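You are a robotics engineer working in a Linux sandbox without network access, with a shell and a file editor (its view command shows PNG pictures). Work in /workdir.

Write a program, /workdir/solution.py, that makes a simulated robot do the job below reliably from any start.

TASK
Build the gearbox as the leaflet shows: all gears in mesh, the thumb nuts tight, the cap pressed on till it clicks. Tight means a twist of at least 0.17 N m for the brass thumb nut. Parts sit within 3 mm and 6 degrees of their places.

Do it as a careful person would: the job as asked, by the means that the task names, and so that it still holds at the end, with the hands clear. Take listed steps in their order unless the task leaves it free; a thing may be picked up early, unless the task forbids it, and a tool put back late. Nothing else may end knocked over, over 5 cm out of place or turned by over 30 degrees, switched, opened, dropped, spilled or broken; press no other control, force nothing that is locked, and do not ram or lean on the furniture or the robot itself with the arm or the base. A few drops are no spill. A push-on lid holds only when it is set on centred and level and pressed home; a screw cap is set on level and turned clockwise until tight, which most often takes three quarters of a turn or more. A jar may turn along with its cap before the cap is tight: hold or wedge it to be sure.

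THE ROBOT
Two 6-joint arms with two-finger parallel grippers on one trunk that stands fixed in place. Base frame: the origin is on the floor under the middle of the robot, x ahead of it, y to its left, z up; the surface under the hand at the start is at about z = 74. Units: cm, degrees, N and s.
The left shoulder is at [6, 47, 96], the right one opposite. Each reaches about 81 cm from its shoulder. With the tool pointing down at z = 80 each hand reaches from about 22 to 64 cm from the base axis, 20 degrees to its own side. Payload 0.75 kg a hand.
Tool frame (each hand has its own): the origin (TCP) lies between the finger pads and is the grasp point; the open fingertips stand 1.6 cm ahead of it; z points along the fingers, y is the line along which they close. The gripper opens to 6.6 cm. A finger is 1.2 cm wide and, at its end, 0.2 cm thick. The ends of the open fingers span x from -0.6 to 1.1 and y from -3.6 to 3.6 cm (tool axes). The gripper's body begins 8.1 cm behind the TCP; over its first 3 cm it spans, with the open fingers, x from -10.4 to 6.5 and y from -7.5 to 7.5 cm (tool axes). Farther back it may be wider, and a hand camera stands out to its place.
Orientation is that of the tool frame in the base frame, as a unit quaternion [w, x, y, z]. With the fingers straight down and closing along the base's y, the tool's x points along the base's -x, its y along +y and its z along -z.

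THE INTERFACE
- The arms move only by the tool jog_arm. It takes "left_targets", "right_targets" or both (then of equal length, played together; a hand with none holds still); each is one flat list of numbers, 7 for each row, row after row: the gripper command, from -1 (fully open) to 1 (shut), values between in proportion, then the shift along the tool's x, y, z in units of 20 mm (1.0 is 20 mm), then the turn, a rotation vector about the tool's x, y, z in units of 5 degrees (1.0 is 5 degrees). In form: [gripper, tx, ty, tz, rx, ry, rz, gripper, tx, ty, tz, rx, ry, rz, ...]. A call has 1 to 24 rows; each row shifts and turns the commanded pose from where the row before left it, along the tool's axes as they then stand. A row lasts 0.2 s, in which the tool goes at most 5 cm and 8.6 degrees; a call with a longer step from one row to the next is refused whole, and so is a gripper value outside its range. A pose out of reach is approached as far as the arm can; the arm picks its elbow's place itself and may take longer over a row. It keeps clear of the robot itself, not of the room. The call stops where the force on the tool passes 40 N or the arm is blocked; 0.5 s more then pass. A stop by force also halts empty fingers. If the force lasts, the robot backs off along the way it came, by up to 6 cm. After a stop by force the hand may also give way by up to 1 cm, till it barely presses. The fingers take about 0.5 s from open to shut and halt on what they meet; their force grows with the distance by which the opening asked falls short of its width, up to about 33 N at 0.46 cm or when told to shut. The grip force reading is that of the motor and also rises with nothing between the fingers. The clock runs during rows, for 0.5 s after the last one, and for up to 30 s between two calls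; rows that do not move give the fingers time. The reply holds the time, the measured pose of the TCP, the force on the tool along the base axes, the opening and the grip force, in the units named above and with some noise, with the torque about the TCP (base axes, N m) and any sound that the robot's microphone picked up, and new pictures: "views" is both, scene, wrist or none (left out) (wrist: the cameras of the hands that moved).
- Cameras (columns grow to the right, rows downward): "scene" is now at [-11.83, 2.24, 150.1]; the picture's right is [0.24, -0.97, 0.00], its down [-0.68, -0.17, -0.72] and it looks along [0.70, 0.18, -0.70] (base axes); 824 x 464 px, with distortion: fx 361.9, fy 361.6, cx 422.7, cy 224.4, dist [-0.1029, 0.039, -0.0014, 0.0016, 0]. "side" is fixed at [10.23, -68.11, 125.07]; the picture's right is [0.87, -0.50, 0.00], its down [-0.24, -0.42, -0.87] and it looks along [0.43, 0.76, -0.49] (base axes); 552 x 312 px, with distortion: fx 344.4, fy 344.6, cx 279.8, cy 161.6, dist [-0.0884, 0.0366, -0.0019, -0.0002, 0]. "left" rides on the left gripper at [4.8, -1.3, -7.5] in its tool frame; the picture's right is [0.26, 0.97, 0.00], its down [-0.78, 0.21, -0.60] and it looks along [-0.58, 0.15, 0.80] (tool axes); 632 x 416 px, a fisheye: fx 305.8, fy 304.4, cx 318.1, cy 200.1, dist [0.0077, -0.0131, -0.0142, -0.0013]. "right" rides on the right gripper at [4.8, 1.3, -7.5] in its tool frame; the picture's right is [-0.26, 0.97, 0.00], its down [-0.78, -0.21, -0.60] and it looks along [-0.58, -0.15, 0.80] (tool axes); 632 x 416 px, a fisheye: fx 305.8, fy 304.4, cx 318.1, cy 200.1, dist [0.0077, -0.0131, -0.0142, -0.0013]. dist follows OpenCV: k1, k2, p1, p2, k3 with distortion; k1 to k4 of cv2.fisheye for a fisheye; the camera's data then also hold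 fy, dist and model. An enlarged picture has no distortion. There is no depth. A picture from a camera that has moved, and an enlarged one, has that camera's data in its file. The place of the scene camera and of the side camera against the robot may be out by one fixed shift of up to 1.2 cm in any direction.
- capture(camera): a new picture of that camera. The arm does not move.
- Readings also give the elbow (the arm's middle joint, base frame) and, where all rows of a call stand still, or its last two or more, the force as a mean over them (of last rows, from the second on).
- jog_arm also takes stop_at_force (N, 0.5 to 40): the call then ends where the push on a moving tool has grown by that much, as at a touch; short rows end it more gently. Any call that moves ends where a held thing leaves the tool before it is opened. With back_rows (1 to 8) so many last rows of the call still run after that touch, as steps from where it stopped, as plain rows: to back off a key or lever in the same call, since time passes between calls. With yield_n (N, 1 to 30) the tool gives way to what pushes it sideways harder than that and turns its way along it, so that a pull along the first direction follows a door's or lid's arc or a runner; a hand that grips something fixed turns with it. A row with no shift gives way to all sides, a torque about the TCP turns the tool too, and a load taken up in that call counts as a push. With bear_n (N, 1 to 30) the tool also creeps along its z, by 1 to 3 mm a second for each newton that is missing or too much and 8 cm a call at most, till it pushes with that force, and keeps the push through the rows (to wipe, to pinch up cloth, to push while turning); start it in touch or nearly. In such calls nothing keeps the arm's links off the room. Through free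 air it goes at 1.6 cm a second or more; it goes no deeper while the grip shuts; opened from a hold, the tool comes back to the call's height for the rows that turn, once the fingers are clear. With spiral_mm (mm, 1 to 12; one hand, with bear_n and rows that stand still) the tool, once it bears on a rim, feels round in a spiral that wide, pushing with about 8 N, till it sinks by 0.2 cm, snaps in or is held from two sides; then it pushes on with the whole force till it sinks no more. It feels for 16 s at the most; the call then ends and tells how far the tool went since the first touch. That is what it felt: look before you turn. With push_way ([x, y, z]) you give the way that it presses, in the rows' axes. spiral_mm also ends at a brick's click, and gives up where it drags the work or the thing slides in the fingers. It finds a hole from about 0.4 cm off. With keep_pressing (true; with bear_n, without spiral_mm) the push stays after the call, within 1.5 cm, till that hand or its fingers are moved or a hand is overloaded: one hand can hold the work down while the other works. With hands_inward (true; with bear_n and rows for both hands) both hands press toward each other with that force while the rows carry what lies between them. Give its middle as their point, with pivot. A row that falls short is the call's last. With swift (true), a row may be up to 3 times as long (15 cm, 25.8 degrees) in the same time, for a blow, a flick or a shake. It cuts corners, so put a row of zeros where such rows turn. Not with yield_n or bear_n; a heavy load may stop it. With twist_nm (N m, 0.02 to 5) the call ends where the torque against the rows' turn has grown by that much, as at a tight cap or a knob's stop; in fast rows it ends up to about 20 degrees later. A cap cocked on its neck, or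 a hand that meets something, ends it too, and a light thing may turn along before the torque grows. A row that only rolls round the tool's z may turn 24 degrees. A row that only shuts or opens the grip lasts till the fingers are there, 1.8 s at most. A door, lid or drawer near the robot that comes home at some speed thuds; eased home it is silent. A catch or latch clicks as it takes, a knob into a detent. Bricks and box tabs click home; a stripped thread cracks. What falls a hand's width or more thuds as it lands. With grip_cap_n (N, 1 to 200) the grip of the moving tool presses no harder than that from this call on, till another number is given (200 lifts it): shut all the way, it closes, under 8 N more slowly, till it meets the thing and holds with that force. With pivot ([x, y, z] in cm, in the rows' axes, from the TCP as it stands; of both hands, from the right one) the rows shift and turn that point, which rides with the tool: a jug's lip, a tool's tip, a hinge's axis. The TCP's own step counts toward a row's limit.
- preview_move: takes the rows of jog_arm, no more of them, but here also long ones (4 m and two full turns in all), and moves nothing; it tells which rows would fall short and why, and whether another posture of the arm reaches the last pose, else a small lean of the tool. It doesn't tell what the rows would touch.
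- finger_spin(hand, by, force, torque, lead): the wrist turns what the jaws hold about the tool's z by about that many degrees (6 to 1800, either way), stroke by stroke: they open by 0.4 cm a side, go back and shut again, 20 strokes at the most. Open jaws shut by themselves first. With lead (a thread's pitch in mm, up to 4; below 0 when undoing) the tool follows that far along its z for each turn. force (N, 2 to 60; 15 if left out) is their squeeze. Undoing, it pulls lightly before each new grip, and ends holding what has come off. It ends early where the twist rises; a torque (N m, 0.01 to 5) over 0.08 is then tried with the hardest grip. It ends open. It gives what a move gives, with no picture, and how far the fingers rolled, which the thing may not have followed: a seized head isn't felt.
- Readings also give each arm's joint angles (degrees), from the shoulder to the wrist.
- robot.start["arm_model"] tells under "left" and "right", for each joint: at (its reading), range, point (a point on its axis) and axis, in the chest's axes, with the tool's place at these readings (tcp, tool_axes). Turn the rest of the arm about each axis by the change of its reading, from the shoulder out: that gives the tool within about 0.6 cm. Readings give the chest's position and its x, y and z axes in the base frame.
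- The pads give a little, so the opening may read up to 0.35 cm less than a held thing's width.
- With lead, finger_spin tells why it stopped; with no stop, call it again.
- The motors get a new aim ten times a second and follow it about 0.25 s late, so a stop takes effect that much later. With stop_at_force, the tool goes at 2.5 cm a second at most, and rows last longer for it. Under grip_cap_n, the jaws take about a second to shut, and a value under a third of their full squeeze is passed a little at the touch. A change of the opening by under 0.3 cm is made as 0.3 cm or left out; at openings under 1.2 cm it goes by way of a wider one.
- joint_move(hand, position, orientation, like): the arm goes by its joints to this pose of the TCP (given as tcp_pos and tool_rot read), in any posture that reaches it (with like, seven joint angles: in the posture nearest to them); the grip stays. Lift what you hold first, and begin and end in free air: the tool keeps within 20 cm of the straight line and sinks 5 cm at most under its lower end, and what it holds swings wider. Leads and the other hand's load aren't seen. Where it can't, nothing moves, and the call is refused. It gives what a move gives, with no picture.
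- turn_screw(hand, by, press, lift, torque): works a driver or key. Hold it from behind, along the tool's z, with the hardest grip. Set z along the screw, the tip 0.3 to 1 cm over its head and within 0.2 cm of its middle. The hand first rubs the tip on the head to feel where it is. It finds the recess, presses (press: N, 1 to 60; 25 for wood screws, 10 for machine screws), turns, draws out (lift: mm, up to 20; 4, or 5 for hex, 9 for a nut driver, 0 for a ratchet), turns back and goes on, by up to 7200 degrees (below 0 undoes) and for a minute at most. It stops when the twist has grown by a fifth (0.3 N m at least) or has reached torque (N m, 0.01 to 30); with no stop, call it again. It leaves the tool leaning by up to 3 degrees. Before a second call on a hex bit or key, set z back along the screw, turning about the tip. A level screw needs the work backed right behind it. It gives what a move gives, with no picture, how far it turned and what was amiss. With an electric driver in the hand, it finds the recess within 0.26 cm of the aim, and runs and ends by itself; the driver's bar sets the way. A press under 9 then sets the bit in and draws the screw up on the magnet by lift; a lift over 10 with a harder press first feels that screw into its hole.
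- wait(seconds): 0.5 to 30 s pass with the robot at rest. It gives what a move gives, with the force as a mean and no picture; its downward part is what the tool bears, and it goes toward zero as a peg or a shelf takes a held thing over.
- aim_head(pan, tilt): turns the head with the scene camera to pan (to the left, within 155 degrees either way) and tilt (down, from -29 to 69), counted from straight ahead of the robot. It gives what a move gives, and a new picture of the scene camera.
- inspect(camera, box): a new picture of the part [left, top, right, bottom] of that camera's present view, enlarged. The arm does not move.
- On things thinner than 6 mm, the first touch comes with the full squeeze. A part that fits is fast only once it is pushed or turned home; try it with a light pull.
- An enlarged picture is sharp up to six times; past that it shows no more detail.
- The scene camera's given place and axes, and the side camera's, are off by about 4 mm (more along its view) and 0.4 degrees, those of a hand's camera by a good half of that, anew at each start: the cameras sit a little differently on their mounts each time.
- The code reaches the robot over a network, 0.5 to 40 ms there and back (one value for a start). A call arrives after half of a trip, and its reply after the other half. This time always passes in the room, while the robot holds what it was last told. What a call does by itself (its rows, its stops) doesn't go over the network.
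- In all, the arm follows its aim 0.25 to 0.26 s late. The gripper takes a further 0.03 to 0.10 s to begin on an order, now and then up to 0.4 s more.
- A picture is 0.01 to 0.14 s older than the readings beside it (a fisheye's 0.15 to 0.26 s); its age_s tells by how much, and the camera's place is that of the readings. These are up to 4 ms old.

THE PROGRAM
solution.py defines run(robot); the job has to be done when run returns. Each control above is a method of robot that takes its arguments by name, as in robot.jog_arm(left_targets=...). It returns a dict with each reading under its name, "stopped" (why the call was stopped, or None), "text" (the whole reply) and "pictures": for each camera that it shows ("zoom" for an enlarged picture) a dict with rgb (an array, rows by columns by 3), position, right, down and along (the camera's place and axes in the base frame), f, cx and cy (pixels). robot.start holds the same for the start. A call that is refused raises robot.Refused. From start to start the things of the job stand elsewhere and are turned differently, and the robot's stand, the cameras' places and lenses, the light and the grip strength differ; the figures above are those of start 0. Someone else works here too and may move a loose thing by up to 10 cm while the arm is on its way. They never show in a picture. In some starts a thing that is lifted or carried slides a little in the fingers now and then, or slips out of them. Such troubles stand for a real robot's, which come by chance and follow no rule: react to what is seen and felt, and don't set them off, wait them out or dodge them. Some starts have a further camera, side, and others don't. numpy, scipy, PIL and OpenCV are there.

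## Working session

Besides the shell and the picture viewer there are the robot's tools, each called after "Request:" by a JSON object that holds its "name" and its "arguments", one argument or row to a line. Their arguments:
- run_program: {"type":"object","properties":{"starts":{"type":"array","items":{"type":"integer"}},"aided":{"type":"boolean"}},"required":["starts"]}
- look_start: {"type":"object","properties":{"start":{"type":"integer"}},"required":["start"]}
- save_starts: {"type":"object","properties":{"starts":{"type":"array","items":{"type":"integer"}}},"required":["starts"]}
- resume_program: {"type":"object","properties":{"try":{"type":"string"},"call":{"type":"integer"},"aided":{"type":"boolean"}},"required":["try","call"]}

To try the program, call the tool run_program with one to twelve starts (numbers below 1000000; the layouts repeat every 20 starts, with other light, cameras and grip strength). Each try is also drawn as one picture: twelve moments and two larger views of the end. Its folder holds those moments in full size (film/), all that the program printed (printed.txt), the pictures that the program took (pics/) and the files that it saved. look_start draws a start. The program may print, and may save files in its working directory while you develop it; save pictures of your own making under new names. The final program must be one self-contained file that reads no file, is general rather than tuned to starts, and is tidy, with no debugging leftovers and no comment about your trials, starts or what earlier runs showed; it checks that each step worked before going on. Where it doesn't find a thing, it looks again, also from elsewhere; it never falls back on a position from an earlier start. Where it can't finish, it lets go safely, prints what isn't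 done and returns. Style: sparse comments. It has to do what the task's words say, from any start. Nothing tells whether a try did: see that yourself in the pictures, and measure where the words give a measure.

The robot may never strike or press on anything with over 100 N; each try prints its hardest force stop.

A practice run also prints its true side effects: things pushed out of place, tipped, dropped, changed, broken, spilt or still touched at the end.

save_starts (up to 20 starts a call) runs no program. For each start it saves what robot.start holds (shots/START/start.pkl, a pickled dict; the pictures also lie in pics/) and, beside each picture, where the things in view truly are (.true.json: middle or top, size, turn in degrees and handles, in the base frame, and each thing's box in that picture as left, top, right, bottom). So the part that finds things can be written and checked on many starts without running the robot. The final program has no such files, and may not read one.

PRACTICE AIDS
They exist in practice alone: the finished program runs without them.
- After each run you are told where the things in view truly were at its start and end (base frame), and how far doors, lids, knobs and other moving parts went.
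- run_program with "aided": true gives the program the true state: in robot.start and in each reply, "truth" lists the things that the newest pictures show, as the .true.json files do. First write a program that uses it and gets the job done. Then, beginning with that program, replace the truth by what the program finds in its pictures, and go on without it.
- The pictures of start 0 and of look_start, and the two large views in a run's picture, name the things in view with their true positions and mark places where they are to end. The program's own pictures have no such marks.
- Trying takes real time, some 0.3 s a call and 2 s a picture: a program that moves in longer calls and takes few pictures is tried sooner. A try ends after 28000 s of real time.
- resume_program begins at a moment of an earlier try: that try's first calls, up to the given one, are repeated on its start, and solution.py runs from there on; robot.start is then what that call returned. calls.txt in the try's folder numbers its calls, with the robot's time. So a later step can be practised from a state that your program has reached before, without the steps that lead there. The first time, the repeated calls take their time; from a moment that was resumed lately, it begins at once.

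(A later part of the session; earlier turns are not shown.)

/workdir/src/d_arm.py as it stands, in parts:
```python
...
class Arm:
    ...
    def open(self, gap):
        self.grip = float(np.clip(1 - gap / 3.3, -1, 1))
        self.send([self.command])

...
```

Request:
{"name": "run_program", "arguments": {
  "starts": [200,201,202,203,204,205,206,207,208,209,210,211],
  "aided": false
}}

```text
start 200: the program ran to its end; ended at 1514 s after 1283 calls; force stops 1, the hardest at 40 N; side effects: none; picture: runs/053_start200/film.png
truly, at the start (base frame, cm): gearbox base middle [52.5, 2.8, 76.9], turned -104.0 degrees; skate bearing middle [29.9, -6.8, 75.5], turned -71.0 degrees; skate bearing middle [31.7, -11.9, 75.5], turned -71.0 degrees; skate bearing middle [33.5, -17.0, 75.5], turned -71.0 degrees; skate bearing middle [35.3, -22.1, 75.5], turned -71.0 degrees; ring gear middle [53.2, 27.1, 74.6], turned 171.0 degrees; planet gear middle [30.5, 26.7, 75.1], turned -82.0 degrees; planet gear middle [37.0, 27.5, 75.1], turned -81.0 degrees; planet gear middle [32.6, 5.6, 75.1], turned -35.0 degrees; sun gear middle [40.6, 20.7, 77.6], turned -95.0 degrees; three-armed cover middle [50.9, -17.4, 75.1], turned 94.0 degrees; hand crank middle [31.3, 18.1, 75.7], turned 144.0 degrees; brass thumb nut middle [39.9, 11.8, 74.8], turned -129.0 degrees; brass thumb nut middle [32.6, -27.4, 74.8], turned -22.0 degrees; brass thumb nut middle [41.7, -15.5, 74.8], turned 31.0 degrees; shaft cap middle [47.5, -26.7, 74.7], turned -155.0 degrees
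truly, at the end (base frame, cm): gearbox base middle [38.5, 2.4, 76.9], turned -97.0 degrees; skate bearing middle [36.1, -1.9, 75.7], turned -4.0 degrees; skate bearing middle [41.9, 0.5, 75.7], turned -62.0 degrees; skate bearing middle [36.9, 4.3, 75.7], turned -26.0 degrees; skate bearing middle [38.3, 0.9, 75.6], turned 26.0 degrees; ring gear middle [38.3, 0.9, 75.8], turned -176.0 degrees; planet gear middle [41.8, 0.5, 76.5], turned -50.0 degrees; planet gear middle [36.1, -1.9, 76.5], turned -109.0 degrees; planet gear middle [36.9, 4.3, 76.5], turned 11.0 degrees; sun gear middle [38.3, 1.0, 78.9], turned -40.0 degrees; three-armed cover middle [39.1, 2.0, 77.6], turned 143.0 degrees; hand crank middle [36.5, 2.5, 82.3], turned 140.0 degrees; brass thumb nut middle [34.1, 1.5, 79.5], turned -119.0 degrees; brass thumb nut middle [40.8, 4.3, 79.5], turned 26.0 degrees; brass thumb nut middle [39.9, -2.9, 79.5], turned 62.0 degrees; shaft cap middle [38.3, 1.0, 82.4], turned -119.0 degrees
setback: the sun has turned in the fingers
nut tightened to 0.29 N m
nut tightened to 0.31 N m
nut tightened to 0.26 N m
the gearbox is built

start 201: the program ran to its end; ended at 1682 s after 1329 calls; force stops 0; side effects: none; picture: runs/053_start201/film.png
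truly, at the start (base frame, cm): gearbox base middle [52.4, -5.0, 76.9], turned -83.0 degrees; skate bearing middle [35.1, -16.4, 75.5], turned -96.0 degrees; skate bearing middle [34.6, -21.8, 75.5], turned -96.0 degrees; skate bearing middle [34.1, -27.2, 75.5], turned -96.0 degrees; skate bearing middle [33.5, -32.6, 75.5], turned -96.0 degrees; ring gear middle [51.8, 16.7, 74.6], turned -106.0 degrees; planet gear middle [31.8, 1.3, 75.1], turned -70.0 degrees; planet gear middle [30.3, -6.3, 75.1], turned -10.0 degrees; planet gear middle [37.6, -7.2, 75.1], turned 24.0 degrees; sun gear middle [37.8, 18.5, 77.6], turned -90.0 degrees; three-armed cover middle [52.2, -29.7, 75.1], turned -89.0 degrees; hand crank middle [38.4, 3.8, 75.7], turned -103.0 degrees; brass thumb nut middle [44.0, -19.8, 74.8], turned -115.0 degrees; brass thumb nut middle [42.4, -36.7, 74.8], turned 113.0 degrees; brass thumb nut middle [42.8, -31.9, 74.8], turned -18.0 degrees; shaft cap middle [36.1, 11.0, 74.7], turned 23.0 degrees
truly, at the end (base frame, cm): gearbox base middle [35.0, 0.4, 76.9], turned -86.0 degrees; skate bearing middle [33.1, 2.0, 75.7], turned -88.0 degrees; skate bearing middle [33.6, -4.2, 75.7], turned -148.0 degrees; skate bearing middle [38.7, -0.7, 75.7], turned -72.0 degrees; skate bearing middle [35.1, -1.0, 75.6], turned -59.0 degrees; ring gear middle [35.1, -1.0, 75.8], turned -155.0 degrees; planet gear middle [38.7, -0.7, 76.5], turned -69.0 degrees; planet gear middle [33.6, -4.2, 76.5], turned -69.0 degrees; planet gear middle [33.1, 2.0, 76.5], turned 22.0 degrees; sun gear middle [35.1, -1.0, 78.9], turned -118.0 degrees; three-armed cover middle [33.9, -1.1, 77.6], turned -85.0 degrees; hand crank middle [41.3, 14.1, 75.1], turned -53.0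 degrees; brass thumb nut middle [30.9, -1.3, 79.5], turned -125.0 degrees; brass thumb nut middle [36.9, 2.8, 79.5], turned 177.0 degrees; brass thumb nut middle [37.5, -4.4, 79.5], turned 26.0 degrees; shaft cap middle [36.1, 11.0, 74.7], turned 23.0 degrees
nut tightened to 0.30 N m
setback: the nut is not where it was
nut tightened to 0.28 N m
nut tightened to 0.28 N m
setback: stopped in row 5 (left hand): the held thing left the tool; the commanded pose is now the measured one
setback: no crank is to be seen
setback: no crank is to be seen
setback: no crank is to be seen
setback: no crank is to be seen
setback: no crank is to be seen
setback: no crank is to be seen
setback: no crank is to be seen
not done (it failed again and again): crank, cap

start 202: the program ran to its end; ended at 1334 s after 1084 calls; force stops 0; side effects: none; picture: runs/053_start202/film.png
truly, at the start (base frame, cm): gearbox base middle [50.5, 3.9, 76.9], turned -90.0 degrees; skate bearing middle [29.7, -7.0, 75.5], turned -91.0 degrees; skate bearing middle [29.7, -12.4, 75.5], turned -91.0 degrees; skate bearing middle [29.6, -17.8, 75.5], turned -91.0 degrees; skate bearing middle [29.5, -23.2, 75.5], turned -91.0 degrees; ring gear middle [52.6, 22.8, 74.6], turned -77.0 degrees; planet gear middle [35.9, 27.5, 75.1], turned -89.0 degrees; planet gear middle [31.9, 13.0, 75.1], turned -108.0 degrees; planet gear middle [37.6, 5.2, 75.1], turned -151.0 degrees; sun gear middle [39.5, 20.3, 77.6], turned -107.0 degrees; three-armed cover middle [49.5, -16.6, 75.1], turned 175.0 degrees; hand crank middle [38.8, -3.1, 75.7], turned -74.0 degrees; brass thumb nut middle [39.7, -11.6, 74.8], turned -21.0 degrees; brass thumb nut middle [60.7, -23.6, 74.8], turned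 109.0 degrees; brass thumb nut middle [38.2, -23.0, 74.8], turned -137.0 degrees; shaft cap middle [61.5, -15.1, 74.7], turned 53.0 degrees
truly, at the end (base frame, cm): gearbox base middle [38.2, 0.9, 76.9], turned -82.0 degrees; skate bearing middle [37.0, -3.8, 75.6], turned -112.0 degrees; skate bearing middle [36.1, 2.4, 75.7], turned -98.0 degrees; skate bearing middle [41.9, 0.0, 75.7], turned -98.0 degrees; skate bearing middle [38.4, -0.5, 75.6], turned -128.0 degrees; ring gear middle [38.4, -0.5, 75.8], turned -152.0 degrees; planet gear middle [37.0, -3.8, 76.4], turned -65.0 degrees; planet gear middle [36.2, 2.3, 76.5], turned -125.0 degrees; planet gear middle [41.9, 0.0, 76.5], turned 173.0 degrees; sun gear middle [38.4, -0.4, 78.9], turned -143.0 degrees; three-armed cover middle [38.9, 0.8, 77.6], turned 158.0 degrees; hand crank middle [38.6, -2.7, 82.3], turned -83.0 degrees; brass thumb nut middle [34.2, -1.0, 79.5], turned -76.0 degrees; brass thumb nut middle [39.9, 3.4, 79.5], turned 141.0 degrees; brass thumb nut middle [40.9, -3.8, 79.5], turned -88.0 degrees; shaft cap middle [38.4, -0.4, 82.4], turned 118.0 degrees
nut tightened to 0.27 N m
nut tightened to 0.23 N m
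nut tightened to 0.28 N m
the gearbox is built

start 203: the program ran to its end; ended at 1484 s after 1186 calls; force stops 0; side effects: none; picture: runs/053_start203/film.png
truly, at the start (base frame, cm): gearbox base middle [51.7, 2.3, 76.9], turned -88.0 degrees; skate bearing middle [30.5, -7.6, 75.5], turned -80.0 degrees; skate bearing middle [31.5, -12.9, 75.5], turned -80.0 degrees; skate bearing middle [32.4, -18.3, 75.5], turned -80.0 degrees; skate bearing middle [33.4, -23.6, 75.5], turned -80.0 degrees; ring gear middle [52.8, 19.9, 74.6], turned -89.0 degrees; planet gear middle [40.8, 28.3, 75.1], turned 59.0 degrees; planet gear middle [57.7, 32.7, 75.1], turned -105.0 degrees; planet gear middle [33.3, 13.9, 75.1], turned 77.0 degrees; sun gear middle [34.9, 3.2, 77.6], turned 131.0 degrees; three-armed cover middle [53.5, -17.2, 75.1], turned -81.0 degrees; hand crank middle [40.0, 12.6, 75.7], turned -95.0 degrees; brass thumb nut middle [41.1, -13.8, 74.8], turned 34.0 degrees; brass thumb nut middle [40.2, -20.8, 74.8], turned 165.0 degrees; brass thumb nut middle [36.6, -28.5, 74.8], turned -178.0 degrees; shaft cap middle [40.6, -5.5, 74.7], turned -166.0 degrees
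truly, at the end (base frame, cm): gearbox base middle [39.4, 2.6, 76.9], turned -79.0 degrees; skate bearing middle [38.5, -2.2, 75.7], turned -142.0 degrees; skate bearing middle [37.3, 3.9, 75.7], turned -80.0 degrees; skate bearing middle [39.7, 1.2, 75.7], turned -141.0 degrees; skate bearing middle [43.2, 1.9, 75.7], turned -106.0 degrees; ring gear middle [39.7, 1.2, 75.8], turned -60.0 degrees; planet gear middle [43.2, 1.9, 76.5], turned -8.0 degrees; planet gear middle [38.5, -2.2, 76.5], turned -126.0 degrees; planet gear middle [37.4, 3.9, 76.5], turned -7.0 degrees; sun gear middle [39.8, 1.2, 78.9], turned 133.0 degrees; three-armed cover middle [38.4, 1.0, 77.6], turned -79.0 degrees; hand crank middle [38.3, 2.7, 82.4], turned 133.0 degrees; brass thumb nut middle [35.6, 0.4, 79.5], turned 11.0 degrees; brass thumb nut middle [42.4, -2.0, 79.5], turned -160.0 degrees; brass thumb nut middle [41.1, 5.2, 79.5], turned -95.0 degrees; shaft cap middle [39.8, 1.1, 82.4], turned -154.0 degrees
setback: the cap is not where it was
setback: stopped in row 6 (left hand): the held thing left the tool; the commanded pose is now the measured one
nut tightened to 0.26 N m
nut tightened to 0.30 N m
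nut tightened to 0.23 N m
the gearbox is built

start 204: the program ran to its end; ended at 1583 s after 1313 calls; force stops 1, the hardest at 40 N; side effects: none; picture: runs/053_start204/film.png
truly, at the start (base frame, cm): gearbox base middle [55.5, -1.4, 76.9], turned -91.0 degrees; skate bearing middle [34.9, -12.5, 75.5], turned -83.0 degrees; skate bearing middle [35.6, -17.9, 75.5], turned -83.0 degrees; skate bearing middle [36.3, -23.2, 75.5], turned -83.0 degrees; skate bearing middle [37.0, -28.6, 75.5], turned -83.0 degrees; ring gear middle [57.2, 20.0, 74.6], turned -108.0 degrees; planet gear middle [36.8, 21.6, 75.1], turned -73.0 degrees; planet gear middle [38.3, 14.9, 75.1], turned -85.0 degrees; planet gear middle [38.1, -4.2, 75.1], turned 145.0 degrees; sun gear middle [43.9, 21.6, 77.6], turned -87.0 degrees; three-armed cover middle [53.0, -22.6, 75.1], turned -86.0 degrees; hand crank middle [44.8, 6.5, 75.7], turned -97.0 degrees; brass thumb nut middle [64.3, -15.1, 74.8], turned 166.0 degrees; brass thumb nut middle [48.2, -33.1, 74.8], turned -46.0 degrees; brass thumb nut middle [42.6, -15.0, 74.8], turned -172.0 degrees; shaft cap middle [43.6, -27.0, 74.7], turned 154.0 degrees
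truly, at the end (base frame, cm): gearbox base middle [41.4, 3.4, 76.9], turned -107.0 degrees; skate bearing middle [38.4, -0.4, 75.7], turned -9.0 degrees; skate bearing middle [44.5, 1.0, 75.7], turned -104.0 degrees; skate bearing middle [41.0, 2.1, 75.6], turned 9.0 degrees; skate bearing middle [40.2, 5.6, 75.7], turned -17.0 degrees; ring gear middle [41.0, 2.0, 75.8], turned -104.0 degrees; planet gear middle [44.4, 1.0, 76.5], turned -57.0 degrees; planet gear middle [40.1, 5.6, 76.5], turned -56.0 degrees; planet gear middle [38.4, -0.4, 76.5], turned 155.0 degrees; sun gear middle [41.0, 2.1, 78.9], turned -111.0 degrees; three-armed cover middle [41.3, 0.9, 77.6], turned 13.0 degrees; hand crank middle [42.5, 0.4, 82.3], turned -51.0 degrees; brass thumb nut middle [37.0, 3.3, 79.5], turned 178.0 degrees; brass thumb nut middle [44.0, 5.0, 79.5], turned 42.0 degrees; brass thumb nut middle [42.0, -2.0, 79.5], turned 175.0 degrees; shaft cap middle [41.0, 2.1, 82.4], turned 178.0 degrees
nut tightened to 0.30 N m
nut tightened to 0.28 N m
setback: stopped in row 1 (left hand): the held thing left the tool; the commanded pose is now the measured one
nut tightened to 0.27 N m
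the gearbox is built

start 205: the program ran to its end; ended at 1251 s after 1009 calls; force stops 0; side effects: none; picture: runs/053_start205/film.png
truly, at the start (base frame, cm): gearbox base middle [46.5, 4.8, 76.9], turned -79.0 degrees; skate bearing middle [28.3, 2.7, 75.5], turned -100.0 degrees; skate bearing middle [27.3, -2.6, 75.5], turned -100.0 degrees; skate bearing middle [26.4, -7.9, 75.5], turned -100.0 degrees; skate bearing middle [25.4, -13.2, 75.5], turned -100.0 degrees; ring gear middle [49.1, 29.8, 74.6], turned 5.0 degrees; planet gear middle [27.1, 32.9, 75.1], turned -46.0 degrees; planet gear middle [26.5, 25.7, 75.1], turned -102.0 degrees; planet gear middle [26.7, 18.5, 75.1], turned -90.0 degrees; sun gear middle [35.4, 31.1, 77.6], turned 40.0 degrees; three-armed cover middle [43.0, -15.1, 75.1], turned 26.0 degrees; hand crank middle [34.3, 17.7, 75.7], turned -92.0 degrees; brass thumb nut middle [52.5, 18.7, 74.8], turned -65.0 degrees; brass thumb nut middle [28.8, 8.9, 74.8], turned 90.0 degrees; brass thumb nut middle [34.0, 10.5, 74.8], turned -117.0 degrees; shaft cap middle [54.3, -9.7, 74.7], turned 152.0 degrees
truly, at the end (base frame, cm): gearbox base middle [38.4, 0.8, 76.9], turned -79.0 degrees; skate bearing middle [37.5, -4.0, 75.7], turned -117.0 degrees; skate bearing middle [36.3, 2.2, 75.7], turned -136.0 degrees; skate bearing middle [42.2, 0.1, 75.7], turned -48.0 degrees; ring gear middle [38.6, -0.5, 75.8], turned -82.0 degrees; planet gear middle [37.5, -4.0, 76.5], turned 17.0 degrees; planet gear middle [42.2, 0.1, 76.5], turned -71.0 degrees; planet gear middle [36.3, 2.2, 76.5], turned -72.0 degrees; sun gear middle [38.7, -0.6, 78.9], turned -11.0 degrees; three-armed cover middle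 [39.5, -1.6, 77.6], turned 41.0 degrees; hand crank middle [39.4, -2.8, 82.3], turned -71.0 degrees; brass thumb nut middle [41.4, -3.7, 79.5], turned -86.0 degrees; brass thumb nut middle [40.0, 3.4, 79.5], turned 32.0 degrees; brass thumb nut middle [34.5, -1.4, 79.5], turned -79.0 degrees; shaft cap middle [38.7, -0.7, 82.4], turned -146.0 degrees; burnt nozzle middle [30.0, 40.5, 76.4], turned -90.0 degrees
nut tightened to 0.27 N m
nut tightened to 0.27 N m
nut tightened to 0.27 N m
the gearbox is built

start 206: the program ran to its end; ended at 1645 s after 1329 calls; force stops 0; side effects: none; picture: runs/053_start206/film.png
truly, at the start (base frame, cm): gearbox base middle [51.8, -8.2, 76.9], turned -94.0 degrees; skate bearing middle [30.0, -19.7, 75.5], turned -89.0 degrees; skate bearing middle [30.1, -25.1, 75.5], turned -89.0 degrees; skate bearing middle [30.2, -30.5, 75.5], turned -89.0 degrees; skate bearing middle [30.3, -35.9, 75.5], turned -89.0 degrees; ring gear middle [51.3, 10.7, 74.6], turned -81.0 degrees; planet gear middle [47.2, 23.2, 75.1], turned 77.0 degrees; planet gear middle [31.6, -7.0, 75.1], turned 20.0 degrees; planet gear middle [38.6, -10.8, 75.1], turned 159.0 degrees; sun gear middle [31.6, 14.3, 77.6], turned 126.0 degrees; three-armed cover middle [51.3, -29.6, 75.1], turned -94.0 degrees; hand crank middle [38.3, 2.3, 75.7], turned 52.0 degrees; brass thumb nut middle [40.2, -37.5, 74.8], turned -148.0 degrees; brass thumb nut middle [60.4, -22.8, 74.8], turned -109.0 degrees; brass thumb nut middle [37.6, -30.1, 74.8], turned 60.0 degrees; shaft cap middle [37.4, -19.5, 74.7], turned -9.0 degrees
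truly, at the end (base frame, cm): gearbox base middle [36.0, -0.9, 76.9], turned -109.0 degrees; skate bearing middle [38.9, -3.4, 75.7], turned -65.0 degrees; skate bearing middle [32.8, -4.6, 75.7], turned -33.0 degrees; skate bearing middle [34.8, 1.3, 75.8], turned -123.0 degrees; skate bearing middle [35.5, -2.2, 75.7], turned -77.0 degrees; ring gear middle [35.5, -2.3, 75.8], turned -59.0 degrees; planet gear middle [34.8, 1.3, 76.6], turned 87.0 degrees; planet gear middle [38.9, -3.4, 76.5], turned 25.0 degrees; planet gear middle [32.8, -4.6, 76.5], turned -153.0 degrees; sun gear middle [35.5, -2.3, 78.9], turned 131.0 degrees; three-armed cover middle [35.8, -3.5, 77.6], turned 11.0 degrees; hand crank middle [36.3, -0.1, 82.3], turned 71.0 degrees; brass thumb nut middle [31.5, -0.9, 79.5], turned -131.0 degrees; brass thumb nut middle [38.7, 0.5, 79.5], turned -102.0 degrees; brass thumb nut middle [36.4, -6.4, 79.5], turned 52.0 degrees; shaft cap middle [35.5, -2.2, 82.4], turned 3.0 degrees
setback: the bearing does not go home
setback: no ring is to be seen
nut tightened to 0.28 N m
nut tightened to 0.26 N m
nut tightened to 0.26 N m
setback: the shaft leans
the gearbox is built

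start 207: the program ran to its end; ended at 1444 s after 1129 calls; force stops 0; side effects: none; picture: runs/053_start207/film.png
truly, at the start (base frame, cm): gearbox base middle [51.4, -8.8, 76.9], turned -94.0 degrees; skate bearing middle [38.7, -25.4, 75.5], turned -110.0 degrees; skate bearing middle [36.8, -30.5, 75.5], turned -110.0 degrees; skate bearing middle [35.0, -35.5, 75.5], turned -110.0 degrees; skate bearing middle [33.1, -40.6, 75.5], turned -110.0 degrees; ring gear middle [52.4, 14.4, 74.6], turned 69.0 degrees; planet gear middle [31.2, 12.1, 75.1], turned -68.0 degrees; planet gear middle [37.7, 13.8, 75.1], turned 89.0 degrees; planet gear middle [31.9, -4.3, 75.1], turned -88.0 degrees; sun gear middle [31.9, -15.1, 77.6], turned 45.0 degrees; three-armed cover middle [49.5, -28.1, 75.1], turned 94.0 degrees; hand crank middle [38.3, -5.4, 75.7], turned -87.0 degrees; brass thumb nut middle [57.2, -41.1, 74.8], turned 70.0 degrees; brass thumb nut middle [60.7, -33.2, 74.8], turned -57.0 degrees; brass thumb nut middle [59.9, -25.1, 74.8], turned -31.0 degrees; shaft cap middle [30.2, 2.5, 74.7], turned 9.0 degrees
truly, at the end (base frame, cm): gearbox base middle [35.9, -0.3, 76.9], turned -98.0 degrees; skate bearing middle [39.2, -2.2, 75.6], turned -71.0 degrees; skate bearing middle [33.4, -4.5, 75.6], turned -26.0 degrees; skate bearing middle [34.3, 1.7, 75.7], turned -100.0 degrees; skate bearing middle [35.7, -1.7, 75.7], turned -72.0 degrees; ring gear middle [35.7, -1.7, 75.8], turned -28.0 degrees; planet gear middle [34.3, 1.6, 76.5], turned -25.0 degrees; planet gear middle [33.5, -4.5, 76.4], turned 66.0 degrees; planet gear middle [39.2, -2.2, 76.4], turned -54.0 degrees; sun gear middle [35.7, -1.7, 78.9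], turned 54.0 degrees; three-armed cover middle [36.5, -0.6, 77.6], turned 142.0 degrees; hand crank middle [34.3, -3.5, 82.3], turned -126.0 degrees; brass thumb nut middle [38.2, 1.6, 79.5], turned 81.0 degrees; brass thumb nut middle [31.5, -1.1, 79.5], turned -69.0 degrees; brass thumb nut middle [37.3, -5.6, 79.5], turned 4.0 degrees; shaft cap middle [35.7, -1.6, 82.4], turned -13.0 degrees
nut tightened to 0.23 N m
nut tightened to 0.29 N m
setback: the nut is not where it was
nut tightened to 0.28 N m
the gearbox is built

start 208: the program ran to its end; ended at 292 s after 245 calls; force stops 0; side effects: none; picture: runs/053_start208/film.png
truly, at the start (base frame, cm): gearbox base middle [57.5, 2.4, 76.9], turned -82.0 degrees; skate bearing middle [37.7, -7.1, 75.5], turned -84.0 degrees; skate bearing middle [38.2, -12.5, 75.5], turned -84.0 degrees; skate bearing middle [38.8, -17.9, 75.5], turned -84.0 degrees; skate bearing middle [39.3, -23.2, 75.5], turned -84.0 degrees; ring gear middle [55.7, 24.2, 74.6], turned 95.0 degrees; planet gear middle [35.4, 22.5, 75.1], turned 8.0 degrees; planet gear middle [38.0, 13.5, 75.1], turned 58.0 degrees; planet gear middle [37.7, 5.2, 75.1], turned 74.0 degrees; sun gear middle [44.2, 23.3, 77.6], turned -9.0 degrees; three-armed cover middle [55.3, -16.7, 75.1], turned 92.0 degrees; hand crank middle [44.4, 14.0, 75.7], turned -91.0 degrees; brass thumb nut middle [40.6, -28.7, 74.8], turned 85.0 degrees; brass thumb nut middle [44.2, -14.5, 74.8], turned -169.0 degrees; brass thumb nut middle [45.8, 3.5, 74.8], turned 37.0 degrees; shaft cap middle [65.7, 17.0, 74.7], turned 92.0 degrees
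truly, at the end (base frame, cm): 
setback: stopped in row 9 (left hand): the held thing left the tool; the commanded pose is now the measured one
setback: the nut is not where it was
setback: the nut is not where it was
setback: the nut is not where it was
setback: the nut is not where it was
setback: the nut is not where it was
setback: the nut is not where it was
setback: the nut is not where it was
not done (it failed again and again): bearing, bearing, bearing, bearing, ring, planet, planet, planet, sun, cover, nut, nut, nut, crank, cap

start 209: the program ran to its end; ended at 1498 s after 1114 calls; force stops 0; side effects: none; picture: runs/053_start209/film.png
truly, at the start (base frame, cm): gearbox base middle [47.4, 7.0, 76.9], turned -78.0 degrees; skate bearing middle [27.1, -5.1, 75.5], turned -83.0 degrees; skate bearing middle [27.7, -10.5, 75.5], turned -83.0 degrees; skate bearing middle [28.4, -15.9, 75.5], turned -83.0 degrees; skate bearing middle [29.0, -21.2, 75.5], turned -83.0 degrees; ring gear middle [47.5, 27.1, 74.6], turned -82.0 degrees; planet gear middle [31.4, 21.5, 75.1], turned -82.0 degrees; planet gear middle [34.7, 9.3, 75.1], turned -177.0 degrees; planet gear middle [27.3, 1.3, 75.1], turned -41.0 degrees; sun gear middle [26.5, 33.8, 77.6], turned -148.0 degrees; three-armed cover middle [51.1, -14.9, 75.1], turned -85.0 degrees; hand crank middle [34.4, 33.9, 75.7], turned 178.0 degrees; brass thumb nut middle [42.0, -23.4, 74.8], turned -127.0 degrees; brass thumb nut middle [35.4, 15.1, 74.8], turned 81.0 degrees; brass thumb nut middle [34.7, -14.2, 74.8], turned -129.0 degrees; shaft cap middle [30.6, 14.6, 74.7], turned 58.0 degrees
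truly, at the end (base frame, cm): gearbox base middle [36.4, 2.1, 76.9], turned -14.0 degrees; skate bearing middle [40.4, -0.8, 75.7], turned -75.0 degrees; skate bearing middle [34.3, 0.8, 75.6], turned -41.0 degrees; skate bearing middle [38.7, 5.2, 75.7], turned -26.0 degrees; skate bearing middle [37.8, 1.8, 75.7], turned -57.0 degrees; ring gear middle [37.8, 1.7, 75.8], turned -110.0 degrees; planet gear middle [38.7, 5.2, 76.5], turned -78.0 degrees; planet gear middle [34.3, 0.8, 76.4], turned 165.0 degrees; planet gear middle [40.3, -0.8, 76.5], turned -136.0 degrees; sun gear middle [37.8, 1.8, 78.9], turned -57.0 degrees; three-armed cover middle [37.5, 0.5, 77.6], turned -14.0 degrees; hand crank middle [36.7, 3.6, 82.4], turned 123.0 degrees; brass thumb nut middle [41.8, 2.9, 79.5], turned -11.0 degrees; brass thumb nut middle [34.8, 4.7, 79.5], turned 104.0 degrees; brass thumb nut middle [36.7, -2.3, 79.5], turned -83.0 degrees; shaft cap middle [37.9, 1.7, 82.4], turned 36.0 degrees
nut tightened to 0.29 N m
setback: the base is not where it was
setback: the base is not where it was
setback: the base is not where it was
nut tightened to 0.28 N m
nut tightened to 0.27 N m
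the gearbox is built

start 210: the program ran to its end; ended at 1467 s after 1140 calls; force stops 0; side effects: none; picture: runs/053_start210/film.png
truly, at the start (base frame, cm): gearbox base middle [53.5, 5.3, 76.9], turned -92.0 degrees; skate bearing middle [30.6, -10.7, 75.5], turned -89.0 degrees; skate bearing middle [30.7, -16.1, 75.5], turned -89.0 degrees; skate bearing middle [30.8, -21.5, 75.5], turned -89.0 degrees; skate bearing middle [30.9, -26.9, 75.5], turned -89.0 degrees; ring gear middle [54.2, 23.9, 74.6], turned -101.0 degrees; planet gear middle [41.2, 13.1, 75.1], turned 170.0 degrees; planet gear middle [32.2, 25.1, 75.1], turned -100.0 degrees; planet gear middle [37.4, -9.7, 75.1], turned 82.0 degrees; sun gear middle [33.7, 18.2, 77.6], turned 81.0 degrees; three-armed cover middle [50.4, -13.2, 75.1], turned -91.0 degrees; hand crank middle [40.1, -1.6, 75.7], turned 13.0 degrees; brass thumb nut middle [30.1, -4.7, 74.8], turned 26.0 degrees; brass thumb nut middle [45.5, -28.5, 74.8], turned -102.0 degrees; brass thumb nut middle [41.6, -20.0, 74.8], turned -65.0 degrees; shaft cap middle [35.1, 9.2, 74.7], turned 37.0 degrees
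truly, at the end (base frame, cm): gearbox base middle [34.3, 3.7, 76.9], turned -82.0 degrees; skate bearing middle [33.2, -1.0, 75.7], turned -156.0 degrees; skate bearing middle [32.3, 5.1, 75.7], turned -110.0 degrees; skate bearing middle [38.1, 2.8, 75.7], turned -110.0 degrees; skate bearing middle [34.5, 2.3, 75.7], turned -96.0 degrees; ring gear middle [34.5, 2.3, 75.8], turned -171.0 degrees; planet gear middle [38.1, 2.8, 76.5], turned 144.0 degrees; planet gear middle [32.3, 5.1, 76.5], turned 174.0 degrees; planet gear middle [33.2, -1.1, 76.5], turned 25.0 degrees; sun gear middle [34.5, 2.3, 78.9], turned 69.0 degrees; three-armed cover middle [33.2, 2.1, 77.6], turned -81.0 degrees; hand crank middle [35.4, 4.4, 82.3], turned 69.0 degrees; brass thumb nut middle [37.1, -1.0, 79.5], turned 20.0 degrees; brass thumb nut middle [36.0, 6.2, 79.5], turned -101.0 degrees; brass thumb nut middle [30.3, 1.7, 79.5], turned -95.0 degrees; shaft cap middle [34.6, 2.3, 82.4], turned 18.0 degrees
setback: the cap is not where it was
nut tightened to 0.27 N m
nut tightened to 0.28 N m
nut tightened to 0.27 N m
the gearbox is built

start 211: the program ran to its end; ended at 1588 s after 1216 calls; force stops 0; side effects: none; picture: runs/053_start211/film.png
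truly, at the start (base frame, cm): gearbox base middle [56.5, 0.7, 76.9], turned -94.0 degrees; skate bearing middle [34.6, -12.8, 75.5], turned -91.0 degrees; skate bearing middle [34.5, -18.2, 75.5], turned -91.0 degrees; skate bearing middle [34.4, -23.5, 75.5], turned -91.0 degrees; skate bearing middle [34.2, -28.9, 75.5], turned -91.0 degrees; ring gear middle [52.3, 22.1, 74.6], turned 163.0 degrees; planet gear middle [39.0, 21.8, 75.1], turned 102.0 degrees; planet gear middle [36.8, 15.4, 75.1], turned -85.0 degrees; planet gear middle [36.5, 5.8, 75.1], turned 114.0 degrees; sun gear middle [43.9, -3.5, 77.6], turned -130.0 degrees; three-armed cover middle [57.4, -18.9, 75.1], turned 74.0 degrees; hand crank middle [44.6, 7.1, 75.7], turned -90.0 degrees; brass thumb nut middle [46.5, -18.3, 74.8], turned 101.0 degrees; brass thumb nut middle [44.8, -26.3, 74.8], turned -71.0 degrees; brass thumb nut middle [42.5, -32.0, 74.8], turned -160.0 degrees; shaft cap middle [37.0, -5.5, 74.7], turned -79.0 degrees
truly, at the end (base frame, cm): gearbox base middle [39.2, 1.7, 76.9], turned -105.0 degrees; skate bearing middle [36.3, -2.2, 75.7], turned -17.0 degrees; skate bearing middle [42.3, -0.6, 75.7], turned -92.0 degrees; skate bearing middle [37.9, 3.8, 75.7], turned -120.0 degrees; skate bearing middle [38.8, 0.3, 75.7], turned -75.0 degrees; ring gear middle [38.8, 0.3, 75.8], turned -154.0 degrees; planet gear middle [42.3, -0.6, 76.5], turned 93.0 degrees; planet gear middle [37.9, 3.8, 76.5], turned -56.0 degrees; planet gear middle [36.3, -2.3, 76.5], turned 64.0 degrees; sun gear middle [38.9, 0.3, 78.9], turned -108.0 degrees; three-armed cover middle [39.7, 1.3, 77.6], turned 135.0 degrees; hand crank middle [40.5, -1.4, 82.3], turned -47.0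 degrees; brass thumb nut middle [39.9, -3.7, 79.5], turned 101.0 degrees; brass thumb nut middle [34.8, 1.4, 79.5], turned -88.0 degrees; brass thumb nut middle [41.8, 3.3, 79.5], turned 164.0 degrees; shaft cap middle [39.0, 0.3, 82.4], turned -4.0 degrees
nut tightened to 0.28 N m
nut tightened to 0.30 N m
setback: the arm fell short
nut tightened to 0.29 N m
the gearbox is built
```

```bash
cd /workdir
cmp solution.py bak/solution_053.py && echo same; ls runs/053_start201 runs/053_start208; ls runs/053_start201/pics | tail -12; ls runs/053_start208/pics | wc -l; ls runs/053_start208/pics | grep png | tail -40 | tr '\n' ' '; tail -5 runs/053_start208/calls.txt
```

```text
same
runs/053_start201:
calls.txt
film
film.png
pics
printed.txt
solution.py

runs/053_start208:
calls.txt
film
film.png
pics
printed.txt
solution.py
881_zoom.json
881_zoom.png
885_zoom.json
885_zoom.png
964_zoom.json
964_zoom.png
973_zoom.json
973_zoom.png
985_zoom.json
985_zoom.png
987_zoom.json
987_zoom.png
182
191_scene.png 192_zoom.png 193_zoom.png 194_zoom.png 195_zoom.png 196_zoom.png 197_zoom.png 201_zoom.png 207_scene.png 208_zoom.png 209_zoom.png 210_zoom.png 211_zoom.png 212_zoom.png 213_zoom.png 217_zoom.png 223_scene.png 224_zoom.png 225_zoom.png 226_zoom.png 227_zoom.png 228_zoom.png 229_zoom.png 232_zoom.png 239_scene.png 240_zoom.png 241_zoom.png 242_zoom.png 243_zoom.png 244_zoom.png 245_zoom.png 248_zoom.png 255_scene.png 256_zoom.png 257_zoom.png 258_zoom.png 259_zoom.png 260_zoom.png 261_zoom.png 265_zoom.png 241 282.8 s jog_arm
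242 284.3 s jog_arm
243 289.6 s jog_arm
244 291.2 s jog_arm
245 291.9 s joint_move
```

View /workdir/runs/053_start201/film.png

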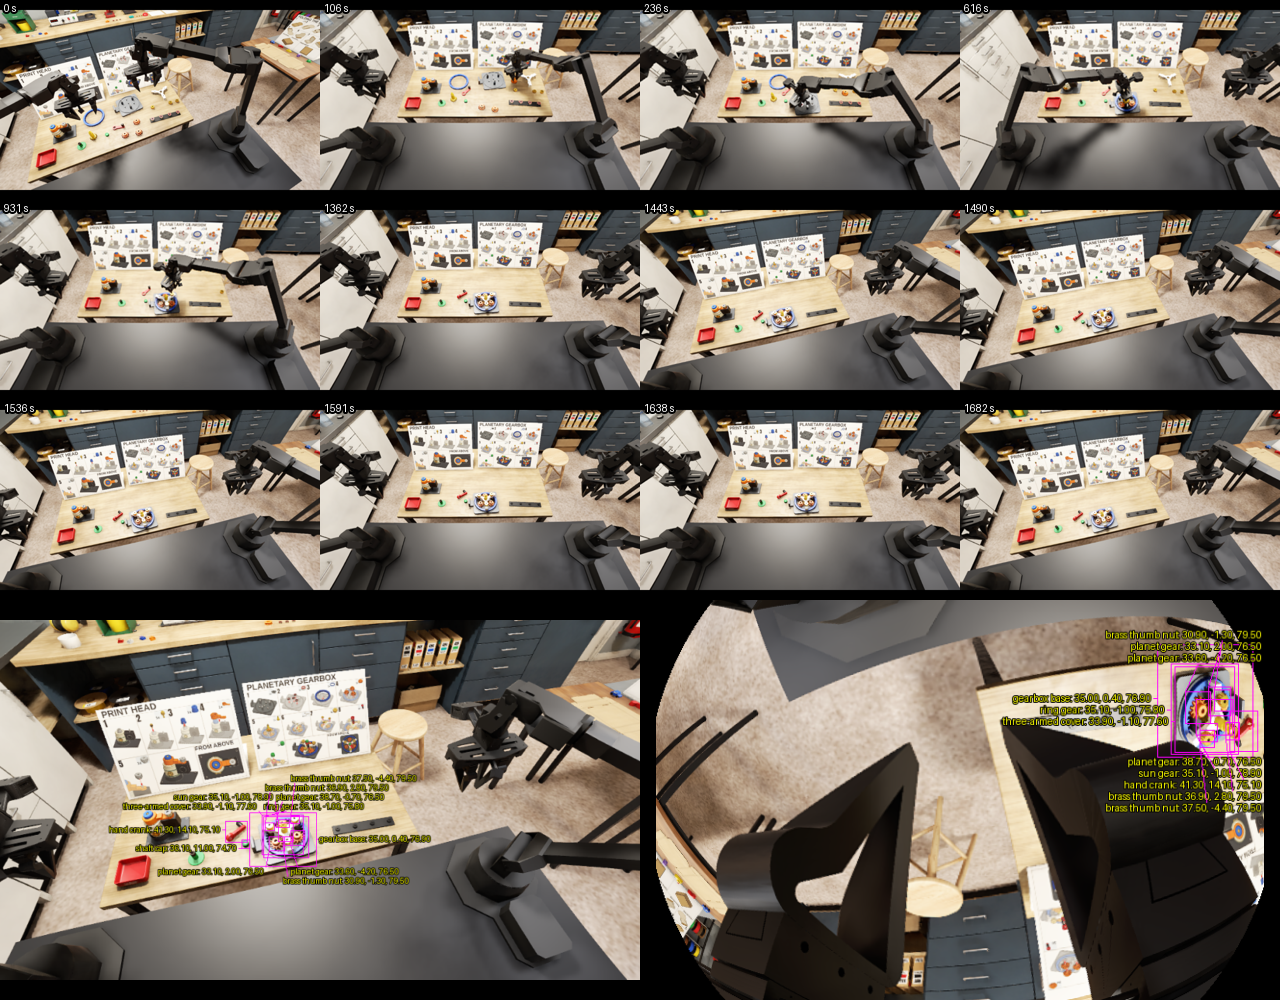

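View /workdir/runs/053_start208/film.png

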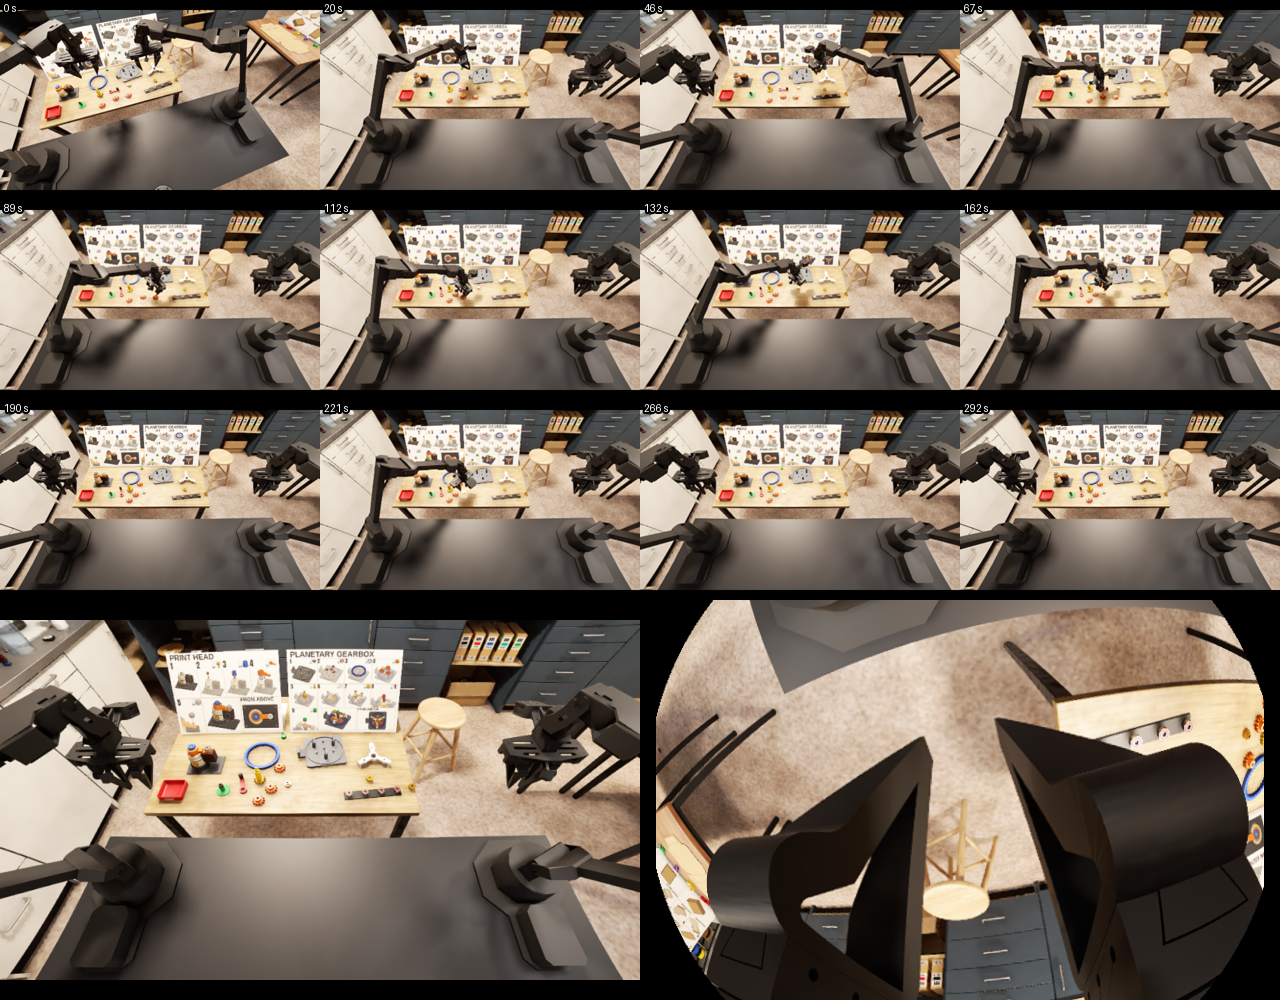

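```bash
cd /workdir && ls runs/053_start201/pics | grep png | sort -n | tail -30 | tr '\n' ' '; echo; grep -n "inspect\|aim_head" runs/053_start208/calls.txt | sed -n 20,70p | tr '\n' ';'; ls runs/053_start208/pics | grep png | sort -n | head -60 | tr '\n' ' '
```

```text
1354_scene.png 1355_zoom.png 1356_zoom.png 1357_zoom.png 1358_zoom.png 1359_zoom.png 1360_zoom.png 1363_zoom.png 1365_zoom.png 1367_scene.png 1368_zoom.png 1369_zoom.png 1370_zoom.png 1371_zoom.png 1372_zoom.png 1373_zoom.png 1374_scene.png 1375_zoom.png 1376_zoom.png 1377_zoom.png 1378_zoom.png 1379_zoom.png 1380_zoom.png 1381_scene.png 1382_zoom.png 1383_zoom.png 1384_zoom.png 1385_zoom.png 1386_zoom.png 1387_zoom.png 
44:44 50.8 s inspect;45:45 50.9 s inspect;46:46 50.9 s inspect;47:47 51.0 s inspect;48:48 51.1 s inspect;51:51 62.3 s inspect;63:63 75.5 s inspect;76:76 89.9 s inspect;87:87 99.4 s inspect;98:98 110.2 s inspect;111:111 120.9 s inspect;122:122 132.4 s inspect;139:139 152.1 s aim_head;140:140 152.1 s inspect;141:141 152.2 s inspect;142:142 152.3 s inspect;143:143 152.3 s inspect;144:144 152.4 s inspect;145:145 152.5 s inspect;148:148 162.5 s inspect;154:154 171.0 s aim_head;155:155 171.0 s inspect;156:156 171.1 s inspect;157:157 171.2 s inspect;158:158 171.2 s inspect;159:159 171.3 s inspect;160:160 171.3 s inspect;163:163 181.1 s inspect;169:169 189.8 s aim_head;170:170 189.8 s inspect;171:171 189.9 s inspect;172:172 190.0 s inspect;173:173 190.0 s inspect;174:174 190.1 s inspect;175:175 190.2 s inspect;178:178 200.5 s inspect;184:184 209.0 s aim_head;185:185 209.0 s inspect;186:186 209.1 s inspect;187:187 209.2 s inspect;188:188 209.2 s inspect;189:189 209.3 s inspect;190:190 209.4 s inspect;193:193 220.6 s inspect;199:199 230.5 s aim_head;200:200 230.5 s inspect;201:201 230.6 s inspect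;202:202 230.7 s inspect;203:203 230.8 s inspect;204:204 230.8 s inspect;205:205 230.9 s inspect;000_left.png 000_right.png 000_scene.png 000_side.png 003_scene.png 004_zoom.png 005_zoom.png 006_zoom.png 007_zoom.png 008_zoom.png 009_zoom.png 013_zoom.png 016_zoom.png 020_zoom.png 023_zoom.png 027_zoom.png 032_zoom.png 035_zoom.png 039_zoom.png 042_zoom.png 046_zoom.png 048_scene.png 049_zoom.png 050_zoom.png 051_zoom.png 052_zoom.png 053_zoom.png 054_zoom.png 058_zoom.png 072_zoom.png 087_zoom.png 099_zoom.png 112_zoom.png 127_zoom.png 140_zoom.png 159_scene.png 160_zoom.png 161_zoom.png 162_zoom.png 163_zoom.png 164_zoom.png 165_zoom.png 169_zoom.png 175_scene.png 176_zoom.png 177_zoom.png 178_zoom.png 179_zoom.png 180_zoom.png 181_zoom.png 185_zoom.png 191_scene.png 192_zoom.png 193_zoom.png 194_zoom.png 195_zoom.png 196_zoom.png 197_zoom.png 201_zoom.png 207_scene.png 
```

```bash
cd /workdir && cat dev.py mont.py; grep -h "held thing left" runs/0{38,39,40,42,43}_*/log.txt | grep STOPPED | cut -c1-100; grep -l "held thing left" runs/0{38,39,40,42,43,53}_*/{log,printed}.txt 2>/dev/null
```

```text
import pickle, json, glob, sys, os, time
for f in [f[9:] for f in sorted(glob.glob('/workdir/src/*.py'))]: exec(open('/workdir/'+f).read())
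np.set_printoptions(suppress=True,linewidth=200,precision=2)
def loadpic(f):
    if f.endswith('.pkl'): p=pickle.load(open(f,'rb'))[0]
    else:
        p=json.load(open(f[:-4]+'.json')); p['rgb']=cv2.imread(f)[:,:,::-1].copy()
    return View(p['rgb'],p['f'],(p['cx'],p['cy']),camera_pose(p))
def darkmask(v):
    m=np.uint8(cv2.GaussianBlur(v.rgb,(0,0),2).max(2)<48)
    m=cv2.morphologyEx(m,cv2.MORPH_OPEN,np.ones((9,9),np.uint8))
    n,l,st,_=cv2.connectedComponentsWithStats(m)
    for i in range(1,n):
        if st[i,4]>8000: v.masked|=np.uint8(l==i)
    v.masked=cv2.dilate(v.masked,np.ones((15,15),np.uint8))
def draw(v,parts,T,others=(),im=None,s=1,col=None):
    if im is None: im=cv2.resize(v.rgb[:,:,::-1],None,fx=s,fy=s,interpolation=cv2.INTER_CUBIC).copy()
    P,D=v.visible(parts,T,others)
    if len(P)==0: return im
    uv,n=v.normals(P,D,T); m,st=v.nearest_edges(uv,n,2)
    for (u,w),a,b in zip(uv,m,st):
        cv2.circle(im,(int(((u+.5)*s-.5)*16),int(((w+.5)*s-.5)*16)),16,col or ((0,255,0) if abs(a)<1 and b>.4 else (255,0,255)),-1,cv2.LINE_AA,4)
    return im
def tile(ims,cols,out,maxw=1900):
    h=max(i.shape[0] for i in ims); w=max(i.shape[1] for i in ims); rows=(len(ims)+cols-1)//cols
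    M=np.zeros((rows*h,cols*w,3),np.uint8)
    for k,i in enumerate(ims):
        r,c=divmod(k,cols); M[r*h:r*h+i.shape[0],c*w:c*w+i.shape[1]]=i
    if M.shape[1]>maxw: M=cv2.resize(M,None,fx=maxw/M.shape[1],fy=maxw/M.shape[1],interpolation=cv2.INTER_AREA)
    cv2.imwrite(out,M)
KIND={'gearbox base':'base','skate bearing':'bearing','ring gear':'ring','planet gear':'planet','sun gear':'sun','three-armed cover':'cover','hand crank':'crank','brass thumb nut':'nut','shaft cap':'cap'}
def true_pose(t):
    k=KIND[t['name']]; p=np.r_[t['centre'][:2],t['foot_top_z'][0]]
    if k=='base': p=p+1.4*heading(t['yaw'])
    if k=='crank': p=p-2.25*heading(t['yaw'])
    if k=='cover': return k,pose(p-1.3*heading(t['yaw']-90),yaw=t['yaw']-90)
    return k,pose(p,yaw=t['yaw'])
I4=np.eye(4)
def loadpk(f):
    d,T=pickle.load(open(f,'rb')); v=View(cv2.imdecode(d['rgb'],1),d['f'],d['centre'],d['T'])
    v.masked=np.unpackbits(d['masked'])[:v.masked.size].reshape(v.masked.shape); return v,T
def assembly_at(run,call):
    cps=[f for f in sorted(glob.glob(run+'/cp_*.pkl')) if int(os.path.basename(f)[3:7])<call]
    if not cps: return alone('base'),[]
    st=pickle.load(open(cps[-1],'rb')); return alone('base')+[(SHAPES[k],T) for k,T in st['fitted']],[k for k,T in st['fitted']]
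import sys, cv2, numpy as np
out=sys.argv[1]; cols=int(sys.argv[2]); fs=sys.argv[3:]
ims=[cv2.imread(f) for f in fs]
h=max(i.shape[0] for i in ims); w=max(i.shape[1] for i in ims)
rows=(len(ims)+cols-1)//cols
M=np.zeros((rows*h,cols*w,3),np.uint8)
for k,i in enumerate(ims):
    r,c=divmod(k,cols); M[r*h:r*h+i.shape[0],c*w:c*w+i.shape[1]]=i
    cv2.putText(M,fs[k].split('/')[-1],(c*w+4,r*h+14),0,0.45,(0,255,255),1)
if M.shape[1]>1900:
    s=1900/M.shape[1]; M=cv2.resize(M,None,fx=s,fy=s,interpolation=cv2.INTER_AREA)
cv2.imwrite(out,M)
106 124   STOPPED jog_arm stopped in row 15 (left hand): the held thing left the tool; the commanded
89 96   STOPPED jog_arm stopped in row 1 (left hand): the held thing left the tool; the commanded po
166 182   STOPPED jog_arm stopped in row 10 (left hand): the held thing left the tool; the commanded
116 132   STOPPED jog_arm stopped in row 7 (right hand): the held thing left the tool; the commanded
143 167   STOPPED jog_arm stopped in row 12 (right hand): the held thing left the tool; the commande
195 225   STOPPED jog_arm stopped in row 4 (left hand): the held thing left the tool; the commanded 
989 1238   STOPPED jog_arm stopped in row 1 (left hand): the held thing left the tool; the commanded
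560 560   STOPPED jog_arm stopped in row 6 (left hand): the held thing left the tool; the commanded 
62 76   STOPPED jog_arm stopped in row 7 (left hand): the held thing left the tool; the commanded po
1120 1432   STOPPED jog_arm stopped in row 1 (right hand): the held thing left the tool; the command
199 231   STOPPED jog_arm stopped in row 9 (left hand): the held thing left the tool; the commanded 
1043 1311   STOPPED jog_arm stopped in row 1 (right hand): the held thing left the tool; the command
184 213   STOPPED jog_arm stopped in row 17 (right hand): the held thing left the tool; the commande
162 192   STOPPED jog_arm stopped in row 17 (right hand): the held thing left the tool; the commande
843 1038   STOPPED jog_arm stopped in row 7 (right hand): the held thing left the tool; the commande
913 1009   STOPPED jog_arm stopped in row 8 (right hand): the held thing left the tool; the commande
966 1231   STOPPED jog_arm stopped in row 1 (left hand): the held thing left the tool; the commanded
runs/038_start120/log.txt
runs/038_start123/log.txt
runs/038_start124/log.txt
runs/038_start120/printed.txt
runs/038_start123/printed.txt
runs/038_start124/printed.txt
runs/039_start128/log.txt
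runs/039_start132/log.txt
runs/039_start133/log.txt
runs/039_start128/printed.txt
runs/039_start132/printed.txt
runs/039_start133/printed.txt
runs/040_start142/log.txt
runs/040_start145/log.txt
runs/040_start142/printed.txt
runs/040_start145/printed.txt
runs/042_start174/log.txt
runs/042_start175/log.txt
runs/042_start174/printed.txt
runs/042_start175/printed.txt
runs/043_start181/log.txt
runs/043_start184/log.txt
runs/043_start193/log.txt
runs/043_start199/log.txt
runs/043_start181/printed.txt
runs/043_start184/printed.txt
runs/043_start193/printed.txt
runs/043_start199/printed.txt
runs/053_start201/printed.txt
runs/053_start203/printed.txt
runs/053_start204/printed.txt
runs/053_start208/printed.txt
```

```bash
cd /workdir && mkdir -p v && python3 mont.py v/top.png 3 runs/053_start208/pics/{140,169,185,248}_zoom.png runs/053_start201/pics/{1363,1365}_zoom.png runs/043_start184/s/0859_spot.jpg && python3 - <<'E'
import cv2,json,glob
for n in range(1368,1374):
    j=json.load(open(f'runs/053_start201/pics/{n}_zoom.json')); print(n,j['f'],j['cx'],j['cy'])
E
python3 mont.py v/top2.png 3 runs/053_start201/pics/{1382,1383,1384,1385,1386,1387}_zoom.png
```

```text
1368 1828.7 415.9 437.4
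1369 1826.7 415.9 26.1
1370 1832.6 1146.2 441.4
1371 1831.6 1146.4 26.2
1372 1837.6 -321.0 441.3
1373 1835.6 -320.6 26.2
```

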